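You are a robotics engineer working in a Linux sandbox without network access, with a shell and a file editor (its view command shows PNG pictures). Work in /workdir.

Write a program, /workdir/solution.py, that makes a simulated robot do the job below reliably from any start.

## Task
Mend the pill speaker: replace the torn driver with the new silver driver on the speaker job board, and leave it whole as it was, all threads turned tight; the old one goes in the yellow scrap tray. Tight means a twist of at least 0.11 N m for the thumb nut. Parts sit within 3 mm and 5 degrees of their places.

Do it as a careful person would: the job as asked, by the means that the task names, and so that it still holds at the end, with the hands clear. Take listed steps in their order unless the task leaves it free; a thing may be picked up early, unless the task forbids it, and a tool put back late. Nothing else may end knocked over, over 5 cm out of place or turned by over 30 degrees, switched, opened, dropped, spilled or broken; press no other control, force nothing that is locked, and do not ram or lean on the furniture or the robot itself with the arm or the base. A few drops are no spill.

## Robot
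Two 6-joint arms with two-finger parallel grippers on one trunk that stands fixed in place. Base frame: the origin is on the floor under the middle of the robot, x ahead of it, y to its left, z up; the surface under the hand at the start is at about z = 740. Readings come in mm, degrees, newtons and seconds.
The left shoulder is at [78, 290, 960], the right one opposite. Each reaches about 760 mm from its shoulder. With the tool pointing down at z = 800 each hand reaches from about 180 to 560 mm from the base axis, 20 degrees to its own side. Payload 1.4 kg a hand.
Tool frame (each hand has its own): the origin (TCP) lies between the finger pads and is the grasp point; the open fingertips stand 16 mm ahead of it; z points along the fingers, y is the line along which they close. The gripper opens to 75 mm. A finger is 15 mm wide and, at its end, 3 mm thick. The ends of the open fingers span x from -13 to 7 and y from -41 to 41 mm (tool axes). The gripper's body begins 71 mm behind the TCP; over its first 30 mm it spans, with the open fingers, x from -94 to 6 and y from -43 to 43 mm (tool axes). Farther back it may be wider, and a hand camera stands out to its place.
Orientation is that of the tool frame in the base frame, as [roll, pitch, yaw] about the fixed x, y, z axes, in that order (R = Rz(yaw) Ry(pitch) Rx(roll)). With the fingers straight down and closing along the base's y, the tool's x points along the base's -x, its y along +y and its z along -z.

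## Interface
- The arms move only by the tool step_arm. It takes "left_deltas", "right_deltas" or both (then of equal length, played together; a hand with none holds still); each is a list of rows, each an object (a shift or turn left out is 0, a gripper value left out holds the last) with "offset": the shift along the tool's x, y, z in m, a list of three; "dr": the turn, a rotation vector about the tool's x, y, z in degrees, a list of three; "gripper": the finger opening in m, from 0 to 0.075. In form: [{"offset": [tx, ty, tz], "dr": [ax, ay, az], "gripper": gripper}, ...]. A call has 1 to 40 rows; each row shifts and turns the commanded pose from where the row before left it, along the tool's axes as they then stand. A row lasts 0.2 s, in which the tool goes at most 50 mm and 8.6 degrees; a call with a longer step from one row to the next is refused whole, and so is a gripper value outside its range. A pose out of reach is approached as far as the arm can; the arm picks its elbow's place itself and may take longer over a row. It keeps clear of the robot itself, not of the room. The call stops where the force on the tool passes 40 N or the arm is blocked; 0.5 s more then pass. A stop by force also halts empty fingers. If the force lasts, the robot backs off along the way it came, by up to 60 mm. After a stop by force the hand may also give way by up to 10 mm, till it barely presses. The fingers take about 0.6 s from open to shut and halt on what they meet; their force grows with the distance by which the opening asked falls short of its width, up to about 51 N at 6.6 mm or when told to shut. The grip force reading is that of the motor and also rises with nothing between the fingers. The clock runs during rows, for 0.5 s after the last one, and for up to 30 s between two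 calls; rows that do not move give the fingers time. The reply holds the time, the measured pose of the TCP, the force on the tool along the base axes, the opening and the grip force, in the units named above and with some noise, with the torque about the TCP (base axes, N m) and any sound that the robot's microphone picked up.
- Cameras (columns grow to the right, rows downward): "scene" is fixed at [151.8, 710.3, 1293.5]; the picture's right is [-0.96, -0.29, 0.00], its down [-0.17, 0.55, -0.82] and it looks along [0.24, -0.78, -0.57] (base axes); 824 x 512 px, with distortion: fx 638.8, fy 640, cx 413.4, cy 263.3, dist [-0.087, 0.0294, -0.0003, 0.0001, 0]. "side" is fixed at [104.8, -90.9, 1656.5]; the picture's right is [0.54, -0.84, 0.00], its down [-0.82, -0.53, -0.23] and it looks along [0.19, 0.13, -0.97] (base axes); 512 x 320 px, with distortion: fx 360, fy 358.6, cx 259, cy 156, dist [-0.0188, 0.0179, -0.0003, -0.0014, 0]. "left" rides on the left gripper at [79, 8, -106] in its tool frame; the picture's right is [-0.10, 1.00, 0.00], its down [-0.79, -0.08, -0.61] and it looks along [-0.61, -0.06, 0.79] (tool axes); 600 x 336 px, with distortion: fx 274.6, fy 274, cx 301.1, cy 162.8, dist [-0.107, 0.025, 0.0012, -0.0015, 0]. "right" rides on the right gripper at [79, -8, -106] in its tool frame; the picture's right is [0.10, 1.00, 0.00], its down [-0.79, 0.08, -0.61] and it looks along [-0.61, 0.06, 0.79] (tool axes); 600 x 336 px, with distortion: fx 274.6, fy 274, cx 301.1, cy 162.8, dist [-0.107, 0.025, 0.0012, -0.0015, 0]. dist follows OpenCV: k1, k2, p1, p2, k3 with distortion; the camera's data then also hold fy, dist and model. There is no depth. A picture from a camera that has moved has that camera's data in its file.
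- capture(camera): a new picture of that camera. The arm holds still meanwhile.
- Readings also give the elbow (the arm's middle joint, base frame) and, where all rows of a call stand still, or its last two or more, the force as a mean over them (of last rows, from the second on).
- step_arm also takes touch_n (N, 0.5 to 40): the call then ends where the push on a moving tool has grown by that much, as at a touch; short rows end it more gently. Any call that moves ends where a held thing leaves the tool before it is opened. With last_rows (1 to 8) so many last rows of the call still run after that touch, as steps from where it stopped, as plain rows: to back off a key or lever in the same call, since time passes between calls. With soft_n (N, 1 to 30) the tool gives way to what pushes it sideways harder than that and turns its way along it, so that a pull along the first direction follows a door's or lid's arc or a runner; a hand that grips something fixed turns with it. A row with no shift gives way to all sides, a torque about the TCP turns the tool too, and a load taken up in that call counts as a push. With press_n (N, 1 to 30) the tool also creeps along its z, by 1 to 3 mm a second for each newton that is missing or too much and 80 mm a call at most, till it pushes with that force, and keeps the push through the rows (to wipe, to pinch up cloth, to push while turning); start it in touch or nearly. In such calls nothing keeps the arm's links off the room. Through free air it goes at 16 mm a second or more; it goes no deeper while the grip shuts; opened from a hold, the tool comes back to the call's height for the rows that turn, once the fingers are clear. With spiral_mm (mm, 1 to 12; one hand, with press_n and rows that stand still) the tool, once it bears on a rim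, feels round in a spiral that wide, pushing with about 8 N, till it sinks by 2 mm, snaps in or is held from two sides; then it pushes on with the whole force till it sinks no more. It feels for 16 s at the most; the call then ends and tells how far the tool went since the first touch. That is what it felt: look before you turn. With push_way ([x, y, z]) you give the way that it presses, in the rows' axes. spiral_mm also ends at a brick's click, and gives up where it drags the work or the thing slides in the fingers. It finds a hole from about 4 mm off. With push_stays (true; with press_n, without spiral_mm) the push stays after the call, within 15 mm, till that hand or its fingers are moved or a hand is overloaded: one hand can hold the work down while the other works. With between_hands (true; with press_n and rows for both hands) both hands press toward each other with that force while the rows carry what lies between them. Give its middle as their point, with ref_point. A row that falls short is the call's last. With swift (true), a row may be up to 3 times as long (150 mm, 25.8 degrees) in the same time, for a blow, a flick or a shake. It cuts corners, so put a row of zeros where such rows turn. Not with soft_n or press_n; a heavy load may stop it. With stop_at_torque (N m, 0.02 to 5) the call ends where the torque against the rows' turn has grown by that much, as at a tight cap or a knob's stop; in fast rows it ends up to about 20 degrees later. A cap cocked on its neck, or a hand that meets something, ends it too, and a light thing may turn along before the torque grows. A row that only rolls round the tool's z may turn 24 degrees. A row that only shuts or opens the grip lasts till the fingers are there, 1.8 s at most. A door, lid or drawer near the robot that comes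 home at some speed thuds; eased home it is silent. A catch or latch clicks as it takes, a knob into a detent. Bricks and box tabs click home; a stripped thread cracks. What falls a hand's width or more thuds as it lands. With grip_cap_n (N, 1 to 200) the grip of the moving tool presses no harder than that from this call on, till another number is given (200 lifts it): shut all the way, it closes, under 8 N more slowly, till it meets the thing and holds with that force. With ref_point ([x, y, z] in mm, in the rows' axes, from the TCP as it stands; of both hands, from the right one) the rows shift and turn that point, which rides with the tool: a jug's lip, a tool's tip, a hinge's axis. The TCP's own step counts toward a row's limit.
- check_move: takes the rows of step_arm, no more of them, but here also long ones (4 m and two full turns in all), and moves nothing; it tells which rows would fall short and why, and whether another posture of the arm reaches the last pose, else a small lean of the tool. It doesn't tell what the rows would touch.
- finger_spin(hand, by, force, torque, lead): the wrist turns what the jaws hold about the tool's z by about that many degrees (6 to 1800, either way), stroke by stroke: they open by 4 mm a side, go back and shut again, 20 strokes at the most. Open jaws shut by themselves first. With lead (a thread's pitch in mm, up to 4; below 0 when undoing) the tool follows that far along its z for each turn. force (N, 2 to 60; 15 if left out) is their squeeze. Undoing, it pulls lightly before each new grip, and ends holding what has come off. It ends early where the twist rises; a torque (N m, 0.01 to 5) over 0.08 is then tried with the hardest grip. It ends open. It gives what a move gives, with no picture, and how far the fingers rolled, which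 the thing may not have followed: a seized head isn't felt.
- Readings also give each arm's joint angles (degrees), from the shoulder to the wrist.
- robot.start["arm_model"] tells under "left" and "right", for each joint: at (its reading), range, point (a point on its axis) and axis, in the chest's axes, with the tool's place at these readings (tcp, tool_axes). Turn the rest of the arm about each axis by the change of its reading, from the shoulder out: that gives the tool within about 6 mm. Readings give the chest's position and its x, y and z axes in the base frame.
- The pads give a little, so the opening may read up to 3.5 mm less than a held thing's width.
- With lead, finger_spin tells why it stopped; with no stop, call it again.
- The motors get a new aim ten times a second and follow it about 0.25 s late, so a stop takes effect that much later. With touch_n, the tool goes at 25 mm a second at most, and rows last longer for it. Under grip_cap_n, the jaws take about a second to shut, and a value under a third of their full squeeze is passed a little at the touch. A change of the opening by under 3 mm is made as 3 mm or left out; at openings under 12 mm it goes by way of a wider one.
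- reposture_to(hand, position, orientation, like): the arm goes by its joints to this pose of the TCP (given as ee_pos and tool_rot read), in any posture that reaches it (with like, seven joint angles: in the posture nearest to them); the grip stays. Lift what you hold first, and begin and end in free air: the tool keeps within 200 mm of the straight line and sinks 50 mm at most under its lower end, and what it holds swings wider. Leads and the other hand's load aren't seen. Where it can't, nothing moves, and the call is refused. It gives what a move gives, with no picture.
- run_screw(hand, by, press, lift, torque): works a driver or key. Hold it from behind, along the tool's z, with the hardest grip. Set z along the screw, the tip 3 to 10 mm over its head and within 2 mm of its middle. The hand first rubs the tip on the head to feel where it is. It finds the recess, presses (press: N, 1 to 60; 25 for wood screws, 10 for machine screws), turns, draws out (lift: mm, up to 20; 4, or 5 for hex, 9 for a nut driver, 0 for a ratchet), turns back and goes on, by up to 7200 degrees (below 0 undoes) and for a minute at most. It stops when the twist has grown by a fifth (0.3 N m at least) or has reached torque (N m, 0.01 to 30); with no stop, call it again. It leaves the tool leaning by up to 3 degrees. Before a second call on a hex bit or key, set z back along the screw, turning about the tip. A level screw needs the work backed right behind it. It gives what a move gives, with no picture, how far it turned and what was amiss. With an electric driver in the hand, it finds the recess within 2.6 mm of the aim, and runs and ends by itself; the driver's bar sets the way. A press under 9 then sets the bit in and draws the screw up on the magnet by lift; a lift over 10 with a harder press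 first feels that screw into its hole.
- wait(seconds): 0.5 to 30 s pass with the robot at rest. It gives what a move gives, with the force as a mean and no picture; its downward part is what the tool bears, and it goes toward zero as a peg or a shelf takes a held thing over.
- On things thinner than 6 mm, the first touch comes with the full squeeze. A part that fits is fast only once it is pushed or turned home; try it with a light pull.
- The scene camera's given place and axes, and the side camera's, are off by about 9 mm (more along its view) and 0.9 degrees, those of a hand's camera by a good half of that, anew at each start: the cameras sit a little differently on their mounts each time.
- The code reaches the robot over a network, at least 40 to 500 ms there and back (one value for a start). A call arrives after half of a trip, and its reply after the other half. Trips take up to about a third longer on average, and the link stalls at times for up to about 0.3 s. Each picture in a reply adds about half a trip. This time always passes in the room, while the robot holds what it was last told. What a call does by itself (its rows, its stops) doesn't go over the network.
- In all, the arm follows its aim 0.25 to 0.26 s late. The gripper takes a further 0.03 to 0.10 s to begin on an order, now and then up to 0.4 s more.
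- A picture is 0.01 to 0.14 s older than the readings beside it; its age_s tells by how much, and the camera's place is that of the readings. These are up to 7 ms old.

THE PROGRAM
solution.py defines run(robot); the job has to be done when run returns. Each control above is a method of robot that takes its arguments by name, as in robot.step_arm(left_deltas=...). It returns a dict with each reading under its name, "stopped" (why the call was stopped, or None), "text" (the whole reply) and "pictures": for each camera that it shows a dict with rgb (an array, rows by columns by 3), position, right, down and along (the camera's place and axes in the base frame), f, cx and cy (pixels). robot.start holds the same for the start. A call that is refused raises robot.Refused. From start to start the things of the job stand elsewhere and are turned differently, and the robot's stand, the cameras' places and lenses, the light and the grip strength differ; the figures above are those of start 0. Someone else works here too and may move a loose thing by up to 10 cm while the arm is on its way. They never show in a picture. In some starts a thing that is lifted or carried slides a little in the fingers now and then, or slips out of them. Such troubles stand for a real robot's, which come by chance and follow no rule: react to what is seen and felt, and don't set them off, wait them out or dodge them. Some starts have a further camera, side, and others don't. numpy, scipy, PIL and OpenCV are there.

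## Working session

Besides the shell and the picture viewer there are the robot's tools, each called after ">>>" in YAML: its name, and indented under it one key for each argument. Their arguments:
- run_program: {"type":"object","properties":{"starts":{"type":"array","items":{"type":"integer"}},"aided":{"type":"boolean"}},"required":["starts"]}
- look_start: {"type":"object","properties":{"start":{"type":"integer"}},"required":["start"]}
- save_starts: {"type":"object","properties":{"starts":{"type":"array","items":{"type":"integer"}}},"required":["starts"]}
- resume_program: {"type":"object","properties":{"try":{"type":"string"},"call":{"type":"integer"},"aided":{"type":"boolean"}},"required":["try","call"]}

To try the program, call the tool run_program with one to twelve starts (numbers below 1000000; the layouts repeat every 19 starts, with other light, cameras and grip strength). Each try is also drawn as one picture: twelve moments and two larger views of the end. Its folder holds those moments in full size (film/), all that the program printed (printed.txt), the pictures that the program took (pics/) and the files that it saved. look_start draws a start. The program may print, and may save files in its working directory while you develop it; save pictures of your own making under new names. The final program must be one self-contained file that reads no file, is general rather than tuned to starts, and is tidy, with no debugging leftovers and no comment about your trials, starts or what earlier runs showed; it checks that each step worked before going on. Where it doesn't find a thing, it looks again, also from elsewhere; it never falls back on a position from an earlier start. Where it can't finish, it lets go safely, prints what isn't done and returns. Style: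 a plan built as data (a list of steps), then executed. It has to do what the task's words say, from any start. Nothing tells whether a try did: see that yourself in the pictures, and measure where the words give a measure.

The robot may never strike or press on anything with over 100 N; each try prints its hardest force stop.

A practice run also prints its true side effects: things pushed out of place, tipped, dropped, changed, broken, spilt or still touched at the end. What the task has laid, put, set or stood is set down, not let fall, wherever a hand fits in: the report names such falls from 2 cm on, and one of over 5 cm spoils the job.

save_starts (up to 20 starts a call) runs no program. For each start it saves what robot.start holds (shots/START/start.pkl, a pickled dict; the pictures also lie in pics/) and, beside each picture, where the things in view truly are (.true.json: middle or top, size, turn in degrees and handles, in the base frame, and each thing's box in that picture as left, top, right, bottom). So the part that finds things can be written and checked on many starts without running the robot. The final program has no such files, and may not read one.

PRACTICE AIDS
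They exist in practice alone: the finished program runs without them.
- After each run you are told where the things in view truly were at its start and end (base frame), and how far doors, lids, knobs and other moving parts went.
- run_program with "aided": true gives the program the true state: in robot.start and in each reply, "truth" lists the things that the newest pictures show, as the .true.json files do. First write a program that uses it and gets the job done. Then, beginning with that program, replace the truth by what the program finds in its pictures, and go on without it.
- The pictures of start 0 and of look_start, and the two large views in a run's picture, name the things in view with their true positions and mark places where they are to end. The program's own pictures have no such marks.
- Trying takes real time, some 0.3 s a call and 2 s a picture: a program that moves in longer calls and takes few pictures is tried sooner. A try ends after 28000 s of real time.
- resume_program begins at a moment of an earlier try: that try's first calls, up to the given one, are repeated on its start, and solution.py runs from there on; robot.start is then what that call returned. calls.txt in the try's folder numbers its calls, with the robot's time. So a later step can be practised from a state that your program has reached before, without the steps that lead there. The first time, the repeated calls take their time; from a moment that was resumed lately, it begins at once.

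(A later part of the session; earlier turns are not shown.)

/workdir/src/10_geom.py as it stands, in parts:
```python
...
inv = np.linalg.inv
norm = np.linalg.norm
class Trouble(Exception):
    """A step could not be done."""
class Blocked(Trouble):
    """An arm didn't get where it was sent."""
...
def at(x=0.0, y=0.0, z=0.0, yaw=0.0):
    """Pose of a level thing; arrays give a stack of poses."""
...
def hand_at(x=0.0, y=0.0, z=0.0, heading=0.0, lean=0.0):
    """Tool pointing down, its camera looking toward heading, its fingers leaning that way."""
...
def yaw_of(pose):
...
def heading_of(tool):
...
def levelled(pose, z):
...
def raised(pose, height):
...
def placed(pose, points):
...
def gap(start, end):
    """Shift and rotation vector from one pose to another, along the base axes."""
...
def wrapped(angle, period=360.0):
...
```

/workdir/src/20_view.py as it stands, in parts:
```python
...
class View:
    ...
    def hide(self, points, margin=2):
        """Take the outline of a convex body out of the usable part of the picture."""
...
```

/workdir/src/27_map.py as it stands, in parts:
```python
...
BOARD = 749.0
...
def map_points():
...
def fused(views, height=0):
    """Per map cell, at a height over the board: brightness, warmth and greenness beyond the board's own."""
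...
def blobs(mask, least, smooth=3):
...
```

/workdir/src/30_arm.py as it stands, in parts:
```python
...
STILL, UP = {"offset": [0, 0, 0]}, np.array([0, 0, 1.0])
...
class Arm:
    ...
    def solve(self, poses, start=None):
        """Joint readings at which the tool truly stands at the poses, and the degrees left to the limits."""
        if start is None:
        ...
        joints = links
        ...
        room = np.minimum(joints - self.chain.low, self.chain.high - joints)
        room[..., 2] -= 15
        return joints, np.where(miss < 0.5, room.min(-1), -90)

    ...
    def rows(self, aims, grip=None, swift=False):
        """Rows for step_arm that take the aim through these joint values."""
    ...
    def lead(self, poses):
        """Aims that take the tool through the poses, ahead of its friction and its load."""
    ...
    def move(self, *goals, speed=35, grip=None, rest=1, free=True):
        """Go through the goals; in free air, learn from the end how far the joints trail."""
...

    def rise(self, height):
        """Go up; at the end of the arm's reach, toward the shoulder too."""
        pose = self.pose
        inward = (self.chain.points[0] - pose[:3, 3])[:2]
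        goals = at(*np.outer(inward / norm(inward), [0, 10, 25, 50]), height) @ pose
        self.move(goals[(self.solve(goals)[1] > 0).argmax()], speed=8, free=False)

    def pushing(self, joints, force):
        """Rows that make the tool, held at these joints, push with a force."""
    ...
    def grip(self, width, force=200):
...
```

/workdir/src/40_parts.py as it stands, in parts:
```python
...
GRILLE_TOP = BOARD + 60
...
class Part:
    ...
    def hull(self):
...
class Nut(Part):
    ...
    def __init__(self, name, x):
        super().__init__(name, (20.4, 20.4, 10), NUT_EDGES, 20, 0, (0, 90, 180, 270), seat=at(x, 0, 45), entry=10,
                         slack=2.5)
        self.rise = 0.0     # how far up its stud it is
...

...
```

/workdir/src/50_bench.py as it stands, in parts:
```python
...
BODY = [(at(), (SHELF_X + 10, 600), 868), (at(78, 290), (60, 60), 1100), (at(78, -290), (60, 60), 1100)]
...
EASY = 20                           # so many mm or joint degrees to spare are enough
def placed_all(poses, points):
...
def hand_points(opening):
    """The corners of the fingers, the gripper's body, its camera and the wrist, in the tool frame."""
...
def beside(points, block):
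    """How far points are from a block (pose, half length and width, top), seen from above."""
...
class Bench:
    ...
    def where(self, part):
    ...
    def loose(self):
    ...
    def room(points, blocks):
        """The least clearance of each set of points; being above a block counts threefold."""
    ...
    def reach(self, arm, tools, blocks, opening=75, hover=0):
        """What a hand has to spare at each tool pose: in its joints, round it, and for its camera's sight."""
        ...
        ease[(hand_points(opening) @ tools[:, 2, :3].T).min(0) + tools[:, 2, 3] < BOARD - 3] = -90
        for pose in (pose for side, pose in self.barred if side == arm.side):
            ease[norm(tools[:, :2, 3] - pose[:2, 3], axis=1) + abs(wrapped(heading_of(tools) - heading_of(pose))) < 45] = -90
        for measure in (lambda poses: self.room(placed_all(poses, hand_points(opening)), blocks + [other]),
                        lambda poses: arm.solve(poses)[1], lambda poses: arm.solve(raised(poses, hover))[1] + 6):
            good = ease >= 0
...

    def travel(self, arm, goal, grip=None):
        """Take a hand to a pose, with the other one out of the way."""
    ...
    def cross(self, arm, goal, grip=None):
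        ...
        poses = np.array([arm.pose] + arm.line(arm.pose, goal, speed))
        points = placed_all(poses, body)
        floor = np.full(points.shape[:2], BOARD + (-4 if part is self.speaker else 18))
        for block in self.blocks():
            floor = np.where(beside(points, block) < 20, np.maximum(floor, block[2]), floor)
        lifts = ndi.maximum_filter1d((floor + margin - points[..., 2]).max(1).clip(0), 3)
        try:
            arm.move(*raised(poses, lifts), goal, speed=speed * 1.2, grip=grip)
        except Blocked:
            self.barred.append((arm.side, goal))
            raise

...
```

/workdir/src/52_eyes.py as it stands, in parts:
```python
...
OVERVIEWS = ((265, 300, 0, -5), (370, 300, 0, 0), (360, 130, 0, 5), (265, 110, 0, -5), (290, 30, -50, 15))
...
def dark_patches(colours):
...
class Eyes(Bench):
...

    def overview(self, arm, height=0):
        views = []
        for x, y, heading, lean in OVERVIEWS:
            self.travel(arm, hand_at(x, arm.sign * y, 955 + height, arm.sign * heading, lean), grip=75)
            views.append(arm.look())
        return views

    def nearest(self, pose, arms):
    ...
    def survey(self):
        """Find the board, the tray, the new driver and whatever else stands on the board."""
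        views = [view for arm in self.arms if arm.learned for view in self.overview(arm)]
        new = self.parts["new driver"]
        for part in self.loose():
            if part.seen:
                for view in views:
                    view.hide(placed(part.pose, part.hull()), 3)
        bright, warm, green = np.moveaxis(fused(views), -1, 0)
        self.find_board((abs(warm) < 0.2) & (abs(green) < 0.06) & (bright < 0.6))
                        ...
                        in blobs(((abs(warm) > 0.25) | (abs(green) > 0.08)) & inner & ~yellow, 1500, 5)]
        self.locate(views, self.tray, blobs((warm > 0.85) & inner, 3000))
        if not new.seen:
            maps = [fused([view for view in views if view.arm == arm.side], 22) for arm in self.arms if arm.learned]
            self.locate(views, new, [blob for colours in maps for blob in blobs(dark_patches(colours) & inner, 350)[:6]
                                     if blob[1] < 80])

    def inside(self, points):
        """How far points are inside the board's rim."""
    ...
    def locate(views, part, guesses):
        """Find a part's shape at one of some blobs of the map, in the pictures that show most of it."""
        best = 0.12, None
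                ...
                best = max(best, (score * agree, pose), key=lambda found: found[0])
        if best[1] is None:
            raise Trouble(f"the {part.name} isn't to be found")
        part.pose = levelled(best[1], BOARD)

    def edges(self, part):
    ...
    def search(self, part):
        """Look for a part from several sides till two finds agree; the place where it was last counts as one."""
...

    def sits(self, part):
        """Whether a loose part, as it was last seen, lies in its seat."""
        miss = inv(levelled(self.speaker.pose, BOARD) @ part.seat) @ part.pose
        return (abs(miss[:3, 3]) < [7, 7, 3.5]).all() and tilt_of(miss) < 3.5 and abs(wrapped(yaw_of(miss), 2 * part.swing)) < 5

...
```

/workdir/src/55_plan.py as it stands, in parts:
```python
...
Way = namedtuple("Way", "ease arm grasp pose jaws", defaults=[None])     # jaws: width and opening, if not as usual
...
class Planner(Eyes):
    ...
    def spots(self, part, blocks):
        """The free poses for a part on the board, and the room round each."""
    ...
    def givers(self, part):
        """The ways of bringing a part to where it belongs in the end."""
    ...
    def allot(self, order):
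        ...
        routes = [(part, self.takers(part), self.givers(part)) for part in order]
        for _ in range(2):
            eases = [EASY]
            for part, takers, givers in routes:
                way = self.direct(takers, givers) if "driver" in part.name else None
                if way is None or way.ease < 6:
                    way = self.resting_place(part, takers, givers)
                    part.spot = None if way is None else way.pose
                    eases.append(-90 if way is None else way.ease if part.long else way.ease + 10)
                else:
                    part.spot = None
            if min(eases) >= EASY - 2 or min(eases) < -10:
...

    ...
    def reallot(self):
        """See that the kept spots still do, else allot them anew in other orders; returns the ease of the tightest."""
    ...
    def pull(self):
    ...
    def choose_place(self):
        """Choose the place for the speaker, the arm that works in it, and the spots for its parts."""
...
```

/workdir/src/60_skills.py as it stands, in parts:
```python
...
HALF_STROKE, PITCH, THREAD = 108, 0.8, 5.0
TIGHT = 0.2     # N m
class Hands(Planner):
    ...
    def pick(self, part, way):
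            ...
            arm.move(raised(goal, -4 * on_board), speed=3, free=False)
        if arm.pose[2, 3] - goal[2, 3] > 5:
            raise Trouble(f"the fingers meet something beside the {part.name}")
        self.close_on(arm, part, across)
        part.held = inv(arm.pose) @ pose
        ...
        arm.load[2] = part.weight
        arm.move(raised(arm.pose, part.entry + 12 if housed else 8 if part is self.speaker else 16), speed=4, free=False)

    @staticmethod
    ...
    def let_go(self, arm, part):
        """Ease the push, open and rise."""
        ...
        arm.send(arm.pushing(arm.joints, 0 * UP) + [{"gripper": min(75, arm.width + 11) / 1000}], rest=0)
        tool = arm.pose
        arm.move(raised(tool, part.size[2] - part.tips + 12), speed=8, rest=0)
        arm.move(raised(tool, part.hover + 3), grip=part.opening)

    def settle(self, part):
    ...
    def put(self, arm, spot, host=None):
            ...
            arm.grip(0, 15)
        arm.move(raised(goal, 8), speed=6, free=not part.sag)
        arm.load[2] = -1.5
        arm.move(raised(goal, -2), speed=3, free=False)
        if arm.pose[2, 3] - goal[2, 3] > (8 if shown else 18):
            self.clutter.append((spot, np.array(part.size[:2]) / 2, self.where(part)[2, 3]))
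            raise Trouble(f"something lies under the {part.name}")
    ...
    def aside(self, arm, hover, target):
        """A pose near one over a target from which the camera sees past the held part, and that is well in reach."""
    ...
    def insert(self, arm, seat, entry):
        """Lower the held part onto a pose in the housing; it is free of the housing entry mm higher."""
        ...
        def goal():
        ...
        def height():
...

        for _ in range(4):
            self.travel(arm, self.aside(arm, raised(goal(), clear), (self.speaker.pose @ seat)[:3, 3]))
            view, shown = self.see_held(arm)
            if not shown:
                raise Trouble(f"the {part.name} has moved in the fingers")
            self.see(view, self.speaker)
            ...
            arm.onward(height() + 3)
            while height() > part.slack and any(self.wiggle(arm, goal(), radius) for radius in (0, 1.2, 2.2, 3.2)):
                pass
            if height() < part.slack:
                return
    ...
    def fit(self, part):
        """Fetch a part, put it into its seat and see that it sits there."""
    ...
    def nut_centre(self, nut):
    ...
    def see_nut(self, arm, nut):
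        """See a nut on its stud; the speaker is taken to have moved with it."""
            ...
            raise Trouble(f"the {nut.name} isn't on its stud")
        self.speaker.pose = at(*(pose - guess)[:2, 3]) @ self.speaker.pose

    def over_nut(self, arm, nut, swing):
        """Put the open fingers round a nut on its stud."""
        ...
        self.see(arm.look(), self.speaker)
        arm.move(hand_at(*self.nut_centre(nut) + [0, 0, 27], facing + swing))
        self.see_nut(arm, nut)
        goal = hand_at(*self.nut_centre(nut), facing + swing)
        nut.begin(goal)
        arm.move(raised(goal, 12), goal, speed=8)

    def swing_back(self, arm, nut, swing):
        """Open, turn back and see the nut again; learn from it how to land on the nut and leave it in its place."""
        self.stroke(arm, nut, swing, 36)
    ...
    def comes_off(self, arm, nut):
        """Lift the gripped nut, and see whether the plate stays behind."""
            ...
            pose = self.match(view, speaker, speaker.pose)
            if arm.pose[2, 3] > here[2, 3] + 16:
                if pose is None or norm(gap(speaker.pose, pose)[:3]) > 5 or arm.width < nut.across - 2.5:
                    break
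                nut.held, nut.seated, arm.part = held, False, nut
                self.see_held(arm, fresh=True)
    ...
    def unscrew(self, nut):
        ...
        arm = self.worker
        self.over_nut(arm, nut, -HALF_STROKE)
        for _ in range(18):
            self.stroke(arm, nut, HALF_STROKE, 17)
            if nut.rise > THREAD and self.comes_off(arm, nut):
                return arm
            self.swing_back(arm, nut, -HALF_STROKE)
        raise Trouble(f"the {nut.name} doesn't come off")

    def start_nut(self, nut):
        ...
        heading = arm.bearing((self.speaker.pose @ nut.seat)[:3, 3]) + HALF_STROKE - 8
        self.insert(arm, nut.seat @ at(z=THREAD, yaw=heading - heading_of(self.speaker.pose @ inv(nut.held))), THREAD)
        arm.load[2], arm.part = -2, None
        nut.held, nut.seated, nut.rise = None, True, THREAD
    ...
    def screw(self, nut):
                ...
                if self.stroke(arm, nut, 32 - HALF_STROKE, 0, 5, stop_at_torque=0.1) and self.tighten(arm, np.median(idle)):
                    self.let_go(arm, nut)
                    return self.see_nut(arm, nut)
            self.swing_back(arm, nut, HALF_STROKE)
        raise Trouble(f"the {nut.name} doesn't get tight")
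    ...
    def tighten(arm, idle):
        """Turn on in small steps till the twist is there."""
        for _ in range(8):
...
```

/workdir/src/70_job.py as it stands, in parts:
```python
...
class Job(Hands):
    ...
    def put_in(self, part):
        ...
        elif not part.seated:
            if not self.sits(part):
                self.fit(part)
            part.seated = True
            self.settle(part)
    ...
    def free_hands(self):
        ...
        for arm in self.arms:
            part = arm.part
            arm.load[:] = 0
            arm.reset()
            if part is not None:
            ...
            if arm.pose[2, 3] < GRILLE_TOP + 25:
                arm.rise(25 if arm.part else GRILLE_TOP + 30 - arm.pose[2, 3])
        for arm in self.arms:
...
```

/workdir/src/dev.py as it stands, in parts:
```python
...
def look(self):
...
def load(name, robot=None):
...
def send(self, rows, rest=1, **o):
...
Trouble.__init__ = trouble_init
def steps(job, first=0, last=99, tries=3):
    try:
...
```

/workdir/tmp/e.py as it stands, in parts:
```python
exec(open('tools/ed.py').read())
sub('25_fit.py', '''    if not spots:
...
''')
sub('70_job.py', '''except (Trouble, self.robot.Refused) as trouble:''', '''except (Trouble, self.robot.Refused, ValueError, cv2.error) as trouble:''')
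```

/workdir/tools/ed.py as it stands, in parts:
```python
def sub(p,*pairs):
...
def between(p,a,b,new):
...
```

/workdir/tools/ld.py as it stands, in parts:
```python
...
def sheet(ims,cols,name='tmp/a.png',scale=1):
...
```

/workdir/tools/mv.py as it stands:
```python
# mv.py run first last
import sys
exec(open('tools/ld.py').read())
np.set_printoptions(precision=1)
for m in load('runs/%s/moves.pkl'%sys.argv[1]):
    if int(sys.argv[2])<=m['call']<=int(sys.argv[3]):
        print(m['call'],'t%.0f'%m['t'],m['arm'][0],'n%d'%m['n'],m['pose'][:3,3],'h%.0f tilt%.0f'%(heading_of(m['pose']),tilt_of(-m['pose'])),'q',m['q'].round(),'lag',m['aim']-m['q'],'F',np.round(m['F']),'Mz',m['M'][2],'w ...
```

```bash
cd /workdir && python tools/mv.py 067_start19 515 529 | cut -c1-190; python tools/mv.py 067_start21 571 586 | cut -c1-190; python tools/mv.py 067_start23 472 498 | cut -c1-190 | head -24; sed -n 245,262p runs/067_start23/log.txt | cut -c1-130
```

```text
515 t1321 l n38 [379.5 166.5 813.2] h-99 tilt2 q [ 29.  30. 106.  46.  91. -69.] lag [ 0.2 -1.1  1.1  0.7  0.6 -1.2] F [ 4. -3. -0.] Mz 0.06 w 19.6 screw/stroke 
516 t1325 l n15 [379.1 163.4 812.3] h84 tilt0 q [ 15.  28. 109.  47.  91. 101.] lag [ 0.2 -1.6  1.2 -0.9 -0.5  1.1] F [ 6. -1. -2.] Mz -0.04 w 35.6 screw/swing_back/stroke 
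518 t1328 l n1 [380.1 162.2 812.6] h85 tilt0 q [ 15.  28. 109.  47.  91. 102.] lag [ 0.1 -1.5  1.1 -0.6 -0.5  0.3] F [ 3. -0.  1.] Mz -0.03 w 19.2 screw/grip 
519 t1334 l n38 [380.2 164.7 812.6] h1 tilt1 q [20. 37. 94. 52. 91. 23.] lag [0. 0. 0. 0. 0. 0.] F [ 0.  1. -1.] Mz -0.11 w 19.2 screw/stroke stopped in row 19 (left hand): the torque grew b
520 t1336 l n2 [382.3 163.9 812.9] h0 tilt0 q [20. 38. 93. 53. 91. 21.] lag [ 0.7  0.6 -0.6  0.5 -0.  -3. ] F [-5.  2. -0.] Mz 0.27 w 19.2 screw/tighten 
521 t1337 l n2 [385.8 162.7 813. ] h-1 tilt1 q [20. 38. 92. 53. 91. 20.] lag [ 0.7  0.6 -0.6  0.8 -0.1 -2.9] F [-4.  2.  0.] Mz 0.22 w 19.2 screw/tighten 
522 t1339 l n2 [389.  161.3 813. ] h-3 tilt1 q [20. 39. 92. 53. 91. 19.] lag [ 0.7  0.7 -0.8  1.1 -0.  -2.9] F [-4.  2.  0.] Mz 0.17 w 19.2 screw/tighten 
523 t1340 l n2 [392.3 159.5 813.1] h-4 tilt1 q [21. 39. 91. 53. 91. 18.] lag [ 0.6  0.7 -0.7  1.   0.  -2.9] F [-4.  2.  0.] Mz 0.24 w 19.2 screw/tighten 
524 t1342 l n2 [395.3 158.1 813.3] h-6 tilt2 q [21. 40. 90. 53. 91. 16.] lag [ 0.7  0.6 -0.5  0.7  0.  -2.9] F [-5.  2.  0.] Mz 0.26 w 19.2 screw/tighten 
525 t1344 l n2 [398.2 156.2 813.1] h-7 tilt2 q [21. 40. 89. 53. 91. 15.] lag [ 0.6  0.7 -0.8  1.1  0.1 -3.1] F [-5.  2. -1.] Mz 0.24 w 19.2 screw/tighten 
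526 t1345 l n2 [401.  154.7 813.2] h-9 tilt2 q [21. 41. 88. 54. 91. 14.] lag [ 0.6  0.4 -0.3  0.4  0.2 -2.8] F [-6.  3. -0.] Mz 0.24 w 19.2 screw/tighten 
527 t1347 l n2 [403.7 153.1 813.2] h-10 tilt2 q [21. 41. 87. 54. 91. 13.] lag [ 0.6  0.7 -0.7  0.9  0.2 -3. ] F [-5.  4.  0.] Mz 0.28 w 19.2 screw/tighten 
528 t1351 l n15 [377.3 163.7 812.6] h86 tilt1 q [ 15.  28. 110.  47.  91. 103.] lag [ 0.1 -1.1  0.5 -0.9  0.3 -0.5] F [ 4. -0. -2.] Mz -0.07 w 36.3 screw/swing_back/stroke 
571 t1371 l n15 [391.1 246.8 812.5] h99 tilt0 q [  1.  23. 118.  40.  90. 102.] lag [ 0.2 -1.4  0.9 -1.   0.7  0.7] F [ 4.  1. -1.] Mz -0.05 w 35.5 screw/swing_back/stroke 
573 t1373 l n1 [393.  247.  812.3] h99 tilt0 q [  1.  23. 118.  39.  90. 103.] lag [ 0.2 -1.2  0.6 -0.2  0.6  0. ] F [5. 1. 1.] Mz -0.04 w 18.6 screw/grip 
574 t1381 l n38 [398.4 250.  813. ] h7 tilt1 q [  7.  33. 101.  45.  90.  15.] lag [0. 0. 0. 0. 0. 0.] F [ 0. -1. -0.] Mz -0.2 w 18.6 screw/stroke stopped in row 21 (left hand): the torque g
575 t1383 l n2 [400.3 251.1 812.8] h5 tilt1 q [  7.  33. 101.  45.  90.  13.] lag [ 0.4  0.7 -1.2  1.4  0.1 -2.5] F [-5.  1. -0.] Mz 0.15 w 18.6 screw/tighten 
576 t1384 l n2 [402.8 251.5 812.7] h3 tilt1 q [  7.  33. 100.  45.  90.  12.] lag [ 0.3  0.5 -0.7  1.   0.  -2.6] F [-5.  0.  0.] Mz 0.18 w 18.6 screw/tighten 
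577 t1385 l n2 [406.1 252.4 812.6] h1 tilt1 q [  7.  34. 100.  45.  90.  10.] lag [ 0.4  0.4 -0.6  1.1  0.  -2.5] F [-5. -0.  1.] Mz 0.23 w 18.6 screw/tighten 
578 t1387 l n2 [408.4 252.5 812.4] h-0 tilt2 q [ 7. 34. 99. 45. 90.  8.] lag [ 0.3  0.6 -0.9  1.2  0.1 -2.7] F [-6.  0.  0.] Mz 0.24 w 18.6 screw/tighten 
579 t1388 l n2 [408.9 252.5 812.4] h-2 tilt2 q [ 7. 34. 99. 45. 90.  7.] lag [ 0.2  0.8 -1.3  1.2  0.  -3. ] F [-5.  0.  0.] Mz 0.22 w 18.6 screw/tighten 
580 t1389 l n2 [409.5 252.6 812.3] h-3 tilt2 q [ 7. 34. 99. 44. 90.  6.] lag [ 0.3  0.7 -1.2  1.1  0.1 -3.1] F [-5.  1.  0.] Mz 0.23 w 18.6 screw/tighten 
581 t1390 l n2 [409.6 252.6 812.4] h-5 tilt2 q [ 8. 34. 99. 45. 90.  5.] lag [ 0.3  0.7 -1.1  1.   0.1 -3. ] F [-5.  0.  0.] Mz 0.26 w 18.6 screw/tighten 
582 t1392 l n2 [410.  252.7 812.3] h-6 tilt2 q [ 8. 34. 99. 45. 90.  3.] lag [ 0.3  0.6 -1.   1.   0.2 -3.1] F [-5.  1. -0.] Mz 0.31 w 18.6 screw/tighten 
583 t1394 l n5 [409.1 252.  812.6] h-6 tilt2 q [ 7. 34. 99. 45. 90.  4.] lag [-0.1 -0.1 -0.6  0.3  0.1 -0.6] F [-3.  1. -1.] Mz -0.03 w 29.8 screw/let_go 
584 t1395 l n4 [409.1 251.9 834.8] h-6 tilt1 q [ 8. 32. 97. 49. 90.  4.] lag [-0.  -1.6 -0.6  0.4 -0.  -0.8] F [ 0. -0. -3.] Mz -0.07 w 29.8 screw/let_go 
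585 t1397 l n2 [410.2 252.8 857.9] h-5 tilt2 q [ 7. 30. 95. 53. 89.  4.] lag [-0.2 -1.1 -0.8  0.7 -0.4 -0.9] F [ 0. -1. -3.] Mz 0.02 w 41.6 screw/let_go 
473 t1036 l n1 [286.7  62.5 811.1] h62 tilt1 q [ 38.  24. 116.  43.  91. 101.] lag [ 0.1 -1.6  0.3  0.2 -0.1  0.3] F [ 4. -3. -0.] Mz -0.06 w 18.6 screw/grip 
474 t1041 l n38 [287.1  63.  811.6] h16 tilt1 q [ 39.  30. 106.  47.  90.  56.] lag [0. 0. 0. 0. 0. 0.] F [ 2. -0. -0.] Mz -0.12 w 18.6 screw/stroke stopped in row 11 (left hand): the torque
475 t1042 l n2 [287.4  63.7 811.8] h14 tilt1 q [ 39.  31. 106.  47.  90.  54.] lag [ 0.5  0.7 -0.8  0.3 -0.1 -2. ] F [-4.  5. -0.] Mz 0.16 w 18.4 screw/tighten 
476 t1043 l n2 [287.5  63.8 811.9] h12 tilt1 q [ 39.  31. 105.  48.  90.  52.] lag [ 0.5  0.7 -0.8  0.4 -0.1 -2.3] F [-4.  5. -1.] Mz 0.17 w 18.4 screw/tighten 
477 t1044 l n2 [287.6  63.9 812. ] h11 tilt1 q [ 39.  31. 104.  48.  90.  50.] lag [ 0.5  0.9 -1.2  0.8 -0.1 -2.5] F [-5.  4.  0.] Mz 0.21 w 18.4 screw/tighten 
478 t1046 l n2 [287.7  63.9 812. ] h9 tilt2 q [ 39.  32. 104.  49.  90.  49.] lag [ 0.5  0.8 -1.   0.6 -0.1 -2.6] F [-4.  4.  1.] Mz 0.22 w 18.4 screw/tighten 
479 t1047 l n2 [287.8  63.9 812.1] h8 tilt2 q [ 40.  32. 103.  49.  90.  48.] lag [ 0.6  0.8 -1.1  0.7 -0.1 -2.6] F [-4.  4. -0.] Mz 0.21 w 18.4 screw/tighten 
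480 t1048 l n2 [288.1  64.1 812.2] h6 tilt2 q [ 40.  33. 103.  50.  90.  46.] lag [ 0.5  0.6 -0.7  0.3 -0.1 -2.2] F [-5.  5. -1.] Mz 0.15 w 18.4 screw/tighten 
481 t1049 l n2 [288.2  64.8 812.3] h4 tilt3 q [ 40.  33. 102.  50.  90.  44.] lag [ 0.6  0.7 -0.9  0.4 -0.  -2.1] F [-4.  5.  0.] Mz 0.17 w 18.4 screw/tighten 
482 t1051 l n2 [288.2  65.5 812.5] h2 tilt3 q [ 40.  33. 101.  51.  90.  42.] lag [ 0.6  0.8 -1.   0.6 -0.  -1.9] F [-4.  5. -1.] Mz 0.13 w 18.4 screw/tighten 
483 t1054 l n15 [285.5  60.5 814.7] h62 tilt0 q [ 38.  23. 116.  43.  90. 101.] lag [ 0.2 -1.3  0.5 -0.4  0.3 -0.1] F [ 4. -3. -1.] Mz -0.01 w 36.4 screw/swing_back/stroke 
485 t1056 l n1 [284.2  61.8 814.3] h63 tilt1 q [ 38.  23. 116.  44.  90. 101.] lag [ 0.2 -1.2  0.2 -0.5  0.4 -0.4] F [ 3. -0.  0.] Mz -0.03 w 19.6 screw/grip 
486 t1058 l n38 [285.   63.7 813.9] h46 tilt1 q [ 38.  26. 113.  45.  90.  84.] lag [0. 0. 0. 0. 0. 0.] F [ 3. -2.  2.] Mz -0.22 w 18.4 screw/stroke stopped in row 7 (left hand): the torque 
487 t1060 l n2 [284.   63.4 814.3] h46 tilt1 q [ 38.  26. 113.  45.  90.  84.] lag [ 0.2  1.2 -1.6  0.9 -0.  -3.7] F [-3.  1. -0.] Mz 0.22 w 18.4 screw/tighten 
488 t1061 l n2 [283.3  64.  814.2] h45 tilt1 q [ 38.  26. 113.  45.  90.  83.] lag [ 0.4  1.2 -1.8  1.   0.  -3.7] F [-3.  2. -0.] Mz 0.22 w 18.4 screw/tighten 
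489 t1062 l n2 [282.1  64.6 814.4] h44 tilt1 q [ 38.  26. 113.  46.  90.  82.] lag [ 0.4  1.2 -1.7  0.8  0.1 -3.4] F [-3.  2.  1.] Mz 0.19 w 18.4 screw/tighten 
490 t1063 l n2 [280.6  65.1 814.4] h44 tilt2 q [ 38.  26. 113.  46.  90.  82.] lag [ 0.4  1.2 -1.7  0.8  0.2 -3.7] F [-4.  3.  0.] Mz 0.25 w 18.4 screw/tighten 
491 t1064 l n2 [280.1  65.5 814.4] h43 tilt2 q [ 38.  26. 113.  46.  90.  81.] lag [ 0.4  1.2 -1.7  1.   0.3 -3.5] F [-5.  2.  0.] Mz 0.29 w 18.4 screw/tighten 
492 t1066 l n5 [280.8  63.8 814.4] h44 tilt2 q [ 38.  26. 112.  46.  90.  83.] lag [ 0.1 -0.3 -0.1  0.2  0.  -1.5] F [ 3.  0. -1.] Mz -0.04 w 29.5 screw/let_go 
493 t1068 l n4 [280.8  64.5 837.3] h46 tilt1 q [ 38.  23. 111.  50.  90.  84.] lag [ 0.1 -0.5 -1.5  1.1  0.  -1.4] F [ 0. -0. -2.] Mz -0.02 w 29.5 screw/let_go 
494 t1069 l n2 [282.   63.  858.6] h46 tilt1 q [ 38.  20. 109.  54.  90.  85.] lag [ 0.4 -0.3 -1.6  1.4  0.  -2.2] F [ 1.  0. -2.] Mz 0.02 w 41.5 screw/let_go 
497 t1075 l n19 [440.2 282.1 807.2] h-61 tilt0 q [  8.  41.  89.  52.  90. -52.] lag [-0.2  1.   0.6 -0.7 -0.6 -0.6] F [-1. -1.  2.] Mz 0.04 w 41.5 travel/cross 
      c459 l second nut  [287.5  63.6 796.4] 90.1 d [-0.2 -0.2  0.   0.   0.   0. ] ag 0.90
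      c462 l second nut  [286.7  63.3 795.9] 90.1 d [-0.8 -0.2 -0.   0.   0.   0. ] ag 0.92
      c465 l second nut  [286.4  63.4 795.4] 90.1 d [-0.3  0.1 -0.   0.   0.   0. ] ag 0.83
      c468 l second nut  [286.   63.3 795. ] 90.1 d [-0.4 -0.1 -0.   0.   0.   0. ] ag 0.92
      c472 l second nut  [286.9  63.6 794.6] 90.1 d [1.  0.3 0.  0.  0.  0. ] ag 0.90
   ! 474 step_arm stopped in row 11 (left hand): the torque grew by the amount asked; the commanded pose is now the measured one [
      c484 l second nut  [286.1  65.5 794.3] 90.1 d [-0.9  1.9 -0.   0.   0.   0. ] ag 0.89
   ! 486 step_arm stopped in row 7 (left hand): the torque grew by the amount asked; the commanded pose is now the measured one ['
      c495 l second nut  [280.8  67.3 794.3] 90.1 d [-5.3  1.8 -0.   0.   0.   0. ] ag 0.95
    T: housing [297.0, 156.0, 776.0] -99.0 0; silv [305.0, 204.0, 775.0] -100.0 0; silv [290.0, 109.0, 775.0] -99.0 0; gasket [297
==== s15 call 495 t 1069 cpu 75
# screw the first thumb nut tight
  reallot c495 t1069
    -> 20 cpu 0.0
  screw c495 t1069 first nut
  start_nut c495 t1069 first nut
  pick c495 t1069 first nut left ease 20
      c498 l first nut  [441.1 282.6 748.4] -61.2 d [ 1.2  0.  -0.3 -0.  -0.  -0. ] ag 0.97
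```

```bash
cd /workdir
cat > tools/mp.py <<'EOF'
def plan_map(b, extra=(), k=1.3):
    im=np.full((int(520*k),int(1000*k),3),255,np.uint8)
    def P(p): return np.int32(np.c_[(560-p[:,1])*k,(680-p[:,0])*k])
    def box(pose,half,c,t=1): cv2.polylines(im,[P(placed(pose,np.array([[1,1,0],[1,-1,0],[-1,-1,0],[-1,1,0]])*[half[0],half[1],0]))],True,c,t)
    box(*b.board,(0,0,0))
    for bl in BODY+b.clutter+b.surroundings: box(bl[0],bl[1],(150,150,150))
    for p in b.parts.values():
        if p.pose is not None and not p.seated and p.held is None:
            box(p.pose,np.array(p.size)/2,(0,0,255),2); cv2.putText(im,p.name[:6],tuple(P(p.pose[None,:3,3])[0].tolist()),0,.5,(0,0,255))
        if p.spot is not None:
            box(p.spot,np.array(p.size)/2,(0,160,0)); cv2.putText(im,p.name[:6],tuple(P(p.spot[None,:3,3])[0].tolist()),0,.5,(0,160,0))
    for pose,half in extra: box(pose,half,(255,0,0))
    return im
EOF
python - <<'EOF'
exec(open('tools/ld.py').read()); exec(open('tools/mp.py').read())
ims=[]
for s in ('s04','s08'):
    b=load('runs/067_start36/%s.pkl'%s); ims.append(plan_map(b))
b=load('runs/067_start36/end.pkl'); g=b.parts['gasket']; a=b.left
print(g.held.round(2), [ (k,w.ease) for k,w in b.givers(g).items()])
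blocks=b.blocks(g); spots,room=b.spots(g,blocks); print(len(spots))
for grasp in (inv(g.held), g.grasp(0), g.grasp(180)):
    e=b.reach(a,spots@grasp,blocks,g.opening,g.hover); print((e>0).sum(), e.max(), (hand_points(72)@(spots[0]@grasp)[2,:3]).min()+(spots[0]@grasp)[2,3])
sheet(ims,1)
EOF
```

```text
[[-1.   -0.01 -0.02  2.02]
 [-0.01  1.   -0.    0.09]
 [ 0.02 -0.   -1.   11.92]
 [ 0.    0.    0.    1.  ]] [(('left', 0, 0), np.float64(6.687960892872452)), (('left', 180, 0), np.float64(6.687960892872452))]
224
0 -90.0 744.8292976384345
75 20.0 748.5
75 20.0 748.5
```

View /workdir/tmp/a.png

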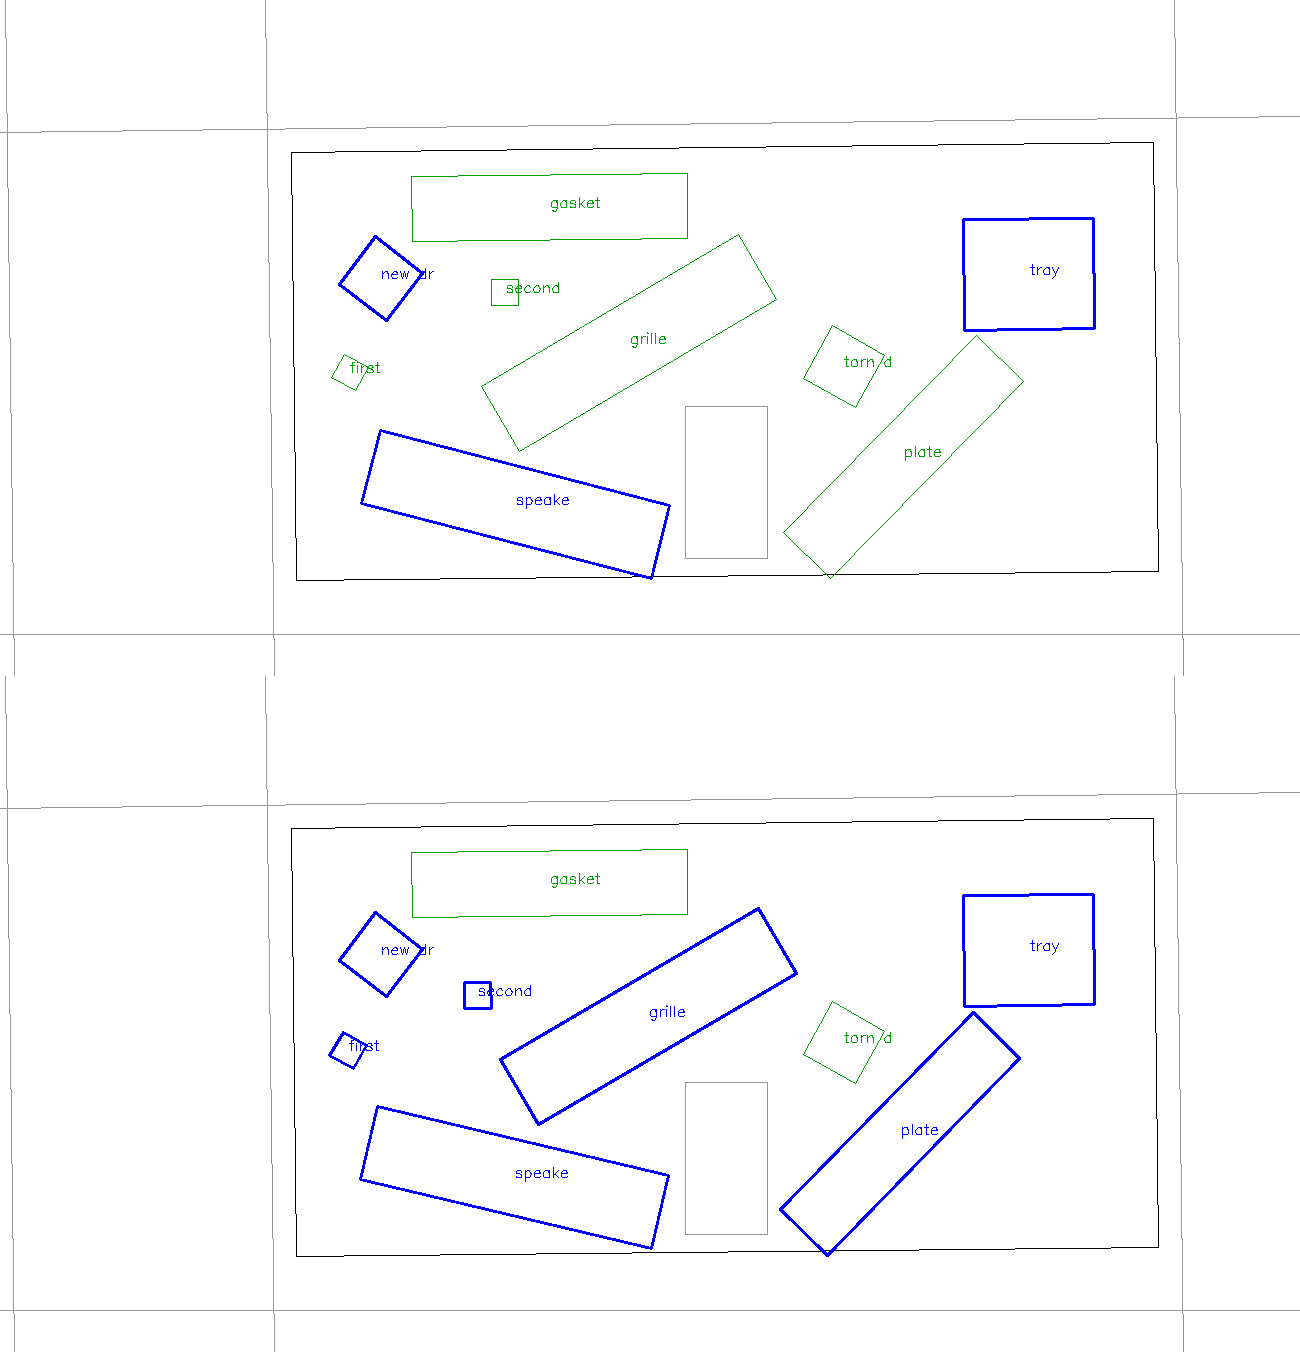

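```bash
cd /workdir && cat tools/ed.py && sed -n 1,58p src/10_geom.py | grep -n "def at" -A10 && grep -h "new driver  \[" runs/067_start*/log.txt | awk -F'[][]' '{print $2}' | awk '$3>755{print $3}' | sort -n | tr '\n' ' '; cp -r src src_067
cat > tmp/edit1.py <<'EOF'
exec(open('tools/ed.py').read())
sub('30_arm.py',
'''        room[..., 2] -= 15
''','''        room[..., 2] = np.minimum(joints, links)[..., 2] - 17      # the elbow is to stay bent
''',
'''    def rise(self, height):
        """Go up; at the end of the arm's reach, toward the shoulder too."""
        pose = self.pose
        inward = (self.chain.points[0] - pose[:3, 3])[:2]
        goals = at(*np.outer(inward / norm(inward), [0, 10, 25, 50]), height) @ pose
        self.move(goals[(self.solve(goals)[1] > 0).argmax()], speed=8, free=False)
''','''    def drawn_in(self, poses):
        """The poses, each moved as far toward the shoulder as the arm's reach calls for."""
        inward = self.chain.points[0, :2] - poses[:, :2, 3]
        shifts = np.multiply.outer([0, 6, 12, 20, 32, 48, 70], inward / norm(inward, axis=1, keepdims=True))
        options = at(shifts[..., 0], shifts[..., 1]) @ poses
        return options[(self.solve(options)[1] > 0).argmax(0), np.arange(len(poses))]

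    def rise(self, height, speed=8, **options):
        self.move(*self.drawn_in(raised(self.pose, [height])), speed=speed, **options)
''')
sub('50_bench.py',
'''        for pose in (pose for side, pose in self.barred if side == arm.side):
            ease[norm(tools[:, :2, 3] - pose[:2, 3], axis=1) + abs(wrapped(heading_of(tools) - heading_of(pose))) < 45] = -90
''','''        for pose in (pose for side, pose in self.barred if side == arm.side):
            near = norm(tools[:, :2, 3] - pose[:2, 3], axis=1) + abs(wrapped(heading_of(tools) - heading_of(pose))) < 45
            ease[near] = np.minimum(ease[near], 1)
''',
'''        points = placed_all(poses, body)
        floor = np.full(points.shape[:2], BOARD + (-4 if part is self.speaker else 18))
        for block in self.blocks():
            floor = np.where(beside(points, block) < 20, np.maximum(floor, block[2]), floor)
        lifts = ndi.maximum_filter1d((floor + margin - points[..., 2]).max(1).clip(0), 3)
        try:
            arm.move(*raised(poses, lifts), goal, speed=speed * 1.2, grip=grip)
''','''        for _ in range(2):
            points = placed_all(poses, body)
            floor = np.full(points.shape[:2], BOARD + (-4 if part is self.speaker else 18))
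            for block in self.blocks():
                floor = np.where(beside(points, block) < 20, np.maximum(floor, block[2]), floor)
            lifts = ndi.maximum_filter1d((floor + margin - points[..., 2]).max(1).clip(0), 3)
            poses = arm.drawn_in(raised(poses, lifts))
        try:
            arm.move(*poses, *arm.drawn_in(goal[None]), speed=speed * 1.2, grip=grip, free=part is not self.speaker)
''')
sub('60_skills.py',
'''        if arm.pose[2, 3] - goal[2, 3] > 5:
            raise''','''        if arm.pose[2, 3] - goal[2, 3] > 5:
            self.barred.append((arm.side, goal))
            raise''',
'''        arm.move(raised(arm.pose, part.entry + 12 if housed else 8 if part is self.speaker else 16), speed=4, free=False)
''','''        arm.rise(part.entry + 12 if housed else 8 if part is self.speaker else 16, speed=4, free=False)
''',
'''        tool = arm.pose
        arm.move(raised(tool, part.size[2] - part.tips + 12), speed=8, rest=0)
        arm.move(raised(tool, part.hover + 3), grip=part.opening)
''','''        top = arm.pose[2, 3] + part.hover + 3
        arm.rise(part.size[2] - part.tips + 12, rest=0)
        arm.rise(top - arm.pose[2, 3], speed=35, grip=part.opening)
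''',
'''        arm.move(raised(goal, 8), speed=6, free=not part.sag)
''','''        arm.move(raised(goal, 8), speed=6, free=shown and not part.sag)
''',
'''        if arm.pose[2, 3] - goal[2, 3] > (8 if shown else 18):
''','''        if part is not self.speaker and arm.pose[2, 3] - goal[2, 3] > (8 if shown else 18):
''',
'''        part = arm.part
        taker = {"held": Way(EASY, arm, inv(part.held), None)}
''','''        part, grasp = arm.part, inv(arm.part.held)
        taker = {"held": Way(EASY, arm, raised(grasp, max(0, -placed(grasp, [0, 0, 16])[2])), None)}
''',
'''        for _ in range(4):
            self.travel(arm, self.aside(''','''        for slack in part.slack + np.array([0, 0, 1, 2]):
            self.travel(arm, self.aside(''',
'''            if not shown:
                raise Trouble(f"the {part.name} has moved''','''            if not shown or part.round and part.held[2, 3] > 19:
                raise Trouble(f"the {part.name} has moved''',
'''            while height() > part.slack and''','''            while height() > slack and''',
'''            if height() < part.slack:''','''            if height() < slack:''',
'''        self.speaker.pose = at(*(pose - guess)[:2, 3]) @ self.speaker.pose
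''','''        self.speaker.pose = at(*(pose - guess)[:2, 3]) @ self.speaker.pose
''',
'''        arm.move(hand_at(*self.nut_centre(nut) + [0, 0, 27], facing + swing))
        self.see_nut(arm, nut)
''','''        arm.move(hand_at(*self.nut_centre(nut) + [0, 0, 27], facing + swing))
        try:
            self.see_nut(arm, nut)
        except Trouble:
            nut.pose = self.where(nut)
            nut.seated = not self.search(nut) or norm(gap(self.where(nut), nut.pose)[:2]) < 7
            raise
''',
'''            if arm.pose[2, 3] > here[2, 3] + 16:
                if pose is None or norm(gap(speaker.pose, pose)[:3]) > 5 or arm.width < nut.across - 2.5:
                    break
''','''            if arm.width < nut.across - 2.3:
                raise Trouble(f"the {nut.name} has slipped out of the fingers")
            if arm.pose[2, 3] > here[2, 3] + 16:
                if pose is None or norm(gap(speaker.pose, pose)[:3]) > 5:
                    break
''',
'''        self.over_nut(arm, nut, -HALF_STROKE)
        for _ in range(18):
''','''        self.over_nut(arm, nut, -HALF_STROKE)
        if nut.rise > THREAD:   # if it is off its thread already, turning would jam it
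            arm.grip(17)
            if self.comes_off(arm, nut):
                return arm
        for _ in range(18):
''',
'''        self.insert(arm, nut.seat @ at(z=THREAD, yaw=heading - heading_of(self.speaker.pose @ inv(nut.held))), THREAD)
''','''        self.insert(arm, nut.seat @ at(z=3, yaw=heading - heading_of(self.speaker.pose @ inv(nut.held))), 7)
''',
'''                    self.let_go(arm, nut)
                    return self.see_nut(arm, nut)
''','''                    self.let_go(arm, nut)
                    return self.search(self.speaker)
''')
between('60_skills.py','''        """Turn on in small steps till''','@@END','''        """Bear down, so that the housing stays, and turn on in small steps; returns whether the twist came."""
        arm.load[2], twists = -10, []
        while len(twists) < 8 and max(twists, default=0) < TIGHT:
            start = arm.pose
            arm.send(arm.rows(arm.lead([start @ at(yaw=turn) for turn in (0, 2, 4)])[1:]))
            twists.append(arm.twist - idle)
        arm.load[2] = 0
        arm.send(arm.pushing(arm.joints, 0 * UP), rest=0)
        return max(twists) > TIGHT
''') if False else None
s=open('src/60_skills.py').read()
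s=s[:s.index('        """Turn on in small steps till')]+'''        """Bear down, so that the housing stays, and turn on in small steps; returns whether the twist came."""
        arm.load[2], twists = -10, []
        while len(twists) < 8 and max(twists, default=0) <= TIGHT:
            start = arm.pose
            arm.send(arm.rows(arm.lead([start @ at(yaw=turn) for turn in (0, 2, 4)])[1:]))
            twists.append(arm.twist - idle)
        arm.load[2] = 0
        arm.send(arm.pushing(arm.joints, 0 * UP), rest=0)
        return max(twists) > TIGHT
'''
open('src/60_skills.py','w').write(s)
sub('40_parts.py','slack=2.5)','slack=1.3)')
sub('52_eyes.py',
'''    def sits(self, part):''','''    def sits(self, part, leeway=3.5):''',
'''[7, 7, 3.5]''','''[7, 7, leeway]''')
sub('70_job.py',
'''            if not self.sits(part):
                self.fit(part)
''','''            for leeway in (1.9, 1.9, 1.9, 3.5):     # one that rides on a rim is put in anew
                if not (part.seated or self.sits(part, leeway)):
                    self.fit(part)
''',
'''arm.rise(25 if arm.part else GRILLE_TOP + 30 - arm.pose[2, 3])''','''arm.rise(25 if arm.part else GRILLE_TOP + 30 - arm.pose[2, 3], free=False)''')
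sub('dev.py','last=99, tries=3','last=99, tries=6')
EOF
python tmp/edit1.py; sed -n '/def raised/,+2p' src/10_geom.py
```

```text
def sub(p,*pairs):
    p='/workdir/src/'+p; s=open(p).read()
    for a,b in zip(pairs[::2],pairs[1::2]):
        assert s.count(a)==1,(p,a,s.count(a)); s=s.replace(a,b)
    open(p,'w').write(s)
def between(p,a,b,new):
    p='/workdir/src/'+p; s=open(p).read(); assert s.count(a)==1,(a,s.count(a)); i=s.index(a); j=s.index(b,i) if b else len(s); open(p,'w').write(s[:i]+new+s[j:])
31:def at(x=0.0, y=0.0, z=0.0, yaw=0.0):
32-    """Pose of a level thing; arrays give a stack of poses."""
33-    x, y, z, yaw = np.broadcast_arrays(x, y, z, np.radians(yaw))
34-    pose = np.zeros(x.shape + (4, 4))
35-    pose[..., 0, 0] = pose[..., 1, 1] = np.cos(yaw)
36-    pose[..., 1, 0], pose[..., 0, 1] = np.sin(yaw), -np.sin(yaw)
37-    pose[..., 2, 2] = pose[..., 3, 3] = 1
38-    pose[..., :3, 3] = np.stack([x, y, z], -1)
39-    return pose
40-
41-
762.5 762.7 762.7 762.7 762.9 763. 763.4 763.5 763.5 763.6 def raised(pose, height):
    return at(z=height) @ pose
```

```bash
cd /workdir && cat > tmp/edit2.py <<'EOF'
exec(open('tools/ed.py').read())
sub('52_eyes.py',
'''    def overview(self, arm, height=0):
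        views = []
        for x, y, heading, lean in OVERVIEWS:
            self.travel(arm, hand_at(x, arm.sign * y, 955 + height, arm.sign * heading, lean), grip=75)
            views.append(arm.look())
        return views
''','''    def overview(self, arm, hidden=()):
        """Pictures of the arm's side of the bench, with some parts masked out."""
        views = []
        for x, y, heading, lean in OVERVIEWS:
            self.travel(arm, hand_at(x, arm.sign * y, 955, arm.sign * heading, lean), grip=75)
            views.append(arm.look())
            for part in hidden:
                views[-1].hide(placed(part.pose, part.hull()), 3)
        return views
''',
'''        views = [view for arm in self.arms if arm.learned for view in self.overview(arm)]
        new = self.parts["new driver"]
        for part in self.loose():
            if part.seen:
                for view in views:
                    view.hide(placed(part.pose, part.hull()), 3)
''','''        known, new = [part for part in self.loose() if part.seen], self.parts["new driver"]
        views = [view for arm in self.arms if arm.learned for view in self.overview(arm, known)]
''',
'''        self.locate(views, self.tray, blobs((warm > 0.85) & inner, 3000))
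        if not new.seen:
            maps = [fused([view for view in views if view.arm == arm.side], 22) for arm in self.arms if arm.learned]
            self.locate(views, new, [blob for colours in maps for blob in blobs(dark_patches(colours) & inner, 350)[:6]
                                     if blob[1] < 80])
''','''        if not self.locate(views, self.tray, blobs((warm > 0.85) & inner, 3000)):
            raise Trouble("the tray isn't to be found")
        if not (new.seen or self.locate(views, new, self.cones(views))):
            views += [view for arm in self.arms if not arm.learned for view in self.overview(arm, known)]
            if not self.locate(views, new, self.cones(views)):
                raise Trouble("the new driver isn't to be found")

    def cones(self, views):
        """The small dark blobs on the board, in either arm's map."""
        inner = self.inside(map_points()) > 9
        maps = [fused([view for view in views if view.arm == side], 22) for side in sorted({view.arm for view in views})]
        return [blob for colours in maps for blob in blobs(dark_patches(colours) & inner, 350)[:6] if blob[1] < 80]
''',
'''        if best[1] is None:
            raise Trouble(f"the {part.name} isn't to be found")
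        part.pose = levelled(best[1], BOARD)
''','''        if best[1] is not None:
            part.pose = levelled(best[1], BOARD)
        return best[1] is not None
''',
'''in the pictures that show most of it."""''','''in the pictures that show most of it; returns whether it did."""''')
EOF
python tmp/edit2.py; grep -n "overview(" src/*.py tools/*.py | head; cat > tools/t45.py <<'EOF'
import sys,time,glob
exec(open('tools/ld.py').read())
for run in sys.argv[1:]:
    b=load('runs/%s/s03.pkl'%run); t=time.time()
    try:
        p=b.choose_place(); s=b.speaker.pose; b.speaker.pose=p; e=b.reallot()
        print(run,'from',s[:2,3].round(),'to',p[:2,3].round(),'%.0f'%yaw_of(p),b.worker.side,b.holder.side,'ease %.1f pull %.1f'%(e,b.pull()[0]),'%.0fs'%(time.time()-t),flush=True)
    except Trouble as e: print(run,e)
EOF
(python tools/t45.py 067_start{19,20,21,22,23,24} > tmp/o1.txt &  python tools/t45.py 067_start{29,30,32,33,35,36} > tmp/o2.txt; wait; cat tmp/o1.txt tmp/o2.txt); grep -h -A1 "choose_place c[0-9][0-9] " runs/067_start*/log.txt | grep -- "->"
```

```text
src/52_eyes.py:133:    def overview(self, arm, hidden=()):
src/52_eyes.py:149:            for pose, length, _ in blobs(dark_patches(fused(self.overview(scout), 35)), 8000, 9)[:2]:
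src/52_eyes.py:176:        views = [view for arm in self.arms if arm.learned for view in self.overview(arm, known)]
src/52_eyes.py:186:            views += [view for arm in self.arms if not arm.learned for view in self.overview(arm, known)]
067_start19 from [403.  91.] to [358.  74.] 75 left left ease 14.5 pull 20.0 30s
067_start20 from [527.  90.] to [489. 177.] 74 left left ease 11.0 pull 18.0 24s
067_start21 from [450.  81.] to [418. 127.] 89 left left ease 19.1 pull 20.0 21s
067_start22 from [504.  99.] to [480. 157.] 75 left left ease 18.5 pull 19.4 14s
067_start23 from [506.  32.] to [281. 170.] 89 left left ease 15.1 pull 20.0 17s
067_start24 from [453. 128.] to [415. 156.] 107 left left ease 18.7 pull 20.0 21s
067_start29 from [415. 348.] to [371.   5.] 60 left right ease 15.5 pull 20.0 19s
067_start30 from [404.  89.] to [390. 151.] 107 left left ease 15.9 pull 20.0 66s
067_start32 from [406.  74.] to [402.  68.] 73 left left ease 8.0 pull 20.0 32s
067_start33 from [475. 196.] to [444. 167.] 92 left right ease 13.2 pull 20.0 48s
067_start35 from [275. 263.] to [448. 174.] 90 left left ease 11.0 pull 20.0 13s
067_start36 from [468. -21.] to [383. 181.] 91 left left ease 18.0 pull 20.0 45s
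    -> [358.5  74.5] 75 worker left holder left cpu 29.0
    -> [504.4 176.8] 74 worker left holder left cpu 15.6
    -> [419.  157.2] 104 worker left holder left cpu 57.6
    -> [479.8 157. ] 75 worker left holder left cpu 12.1
    -> [296.  154.5] 89 worker left holder right cpu 32.0
    -> [415.8 126.2] 92 worker left holder right cpu 46.0
    -> [370.7   4.8] 60 worker left holder right cpu 16.3
    -> [358.4 194.7] 107 worker left holder left cpu 63.6
    -> [401.6  68.4] 73 worker left holder left cpu 31.2
    -> [427.3 241.2] 92 worker left holder left cpu 44.5
    -> [448.5 143.5] 90 worker left holder right cpu 13.9
    -> [292.7 165.2] 76 worker left holder left cpu 30.3
```

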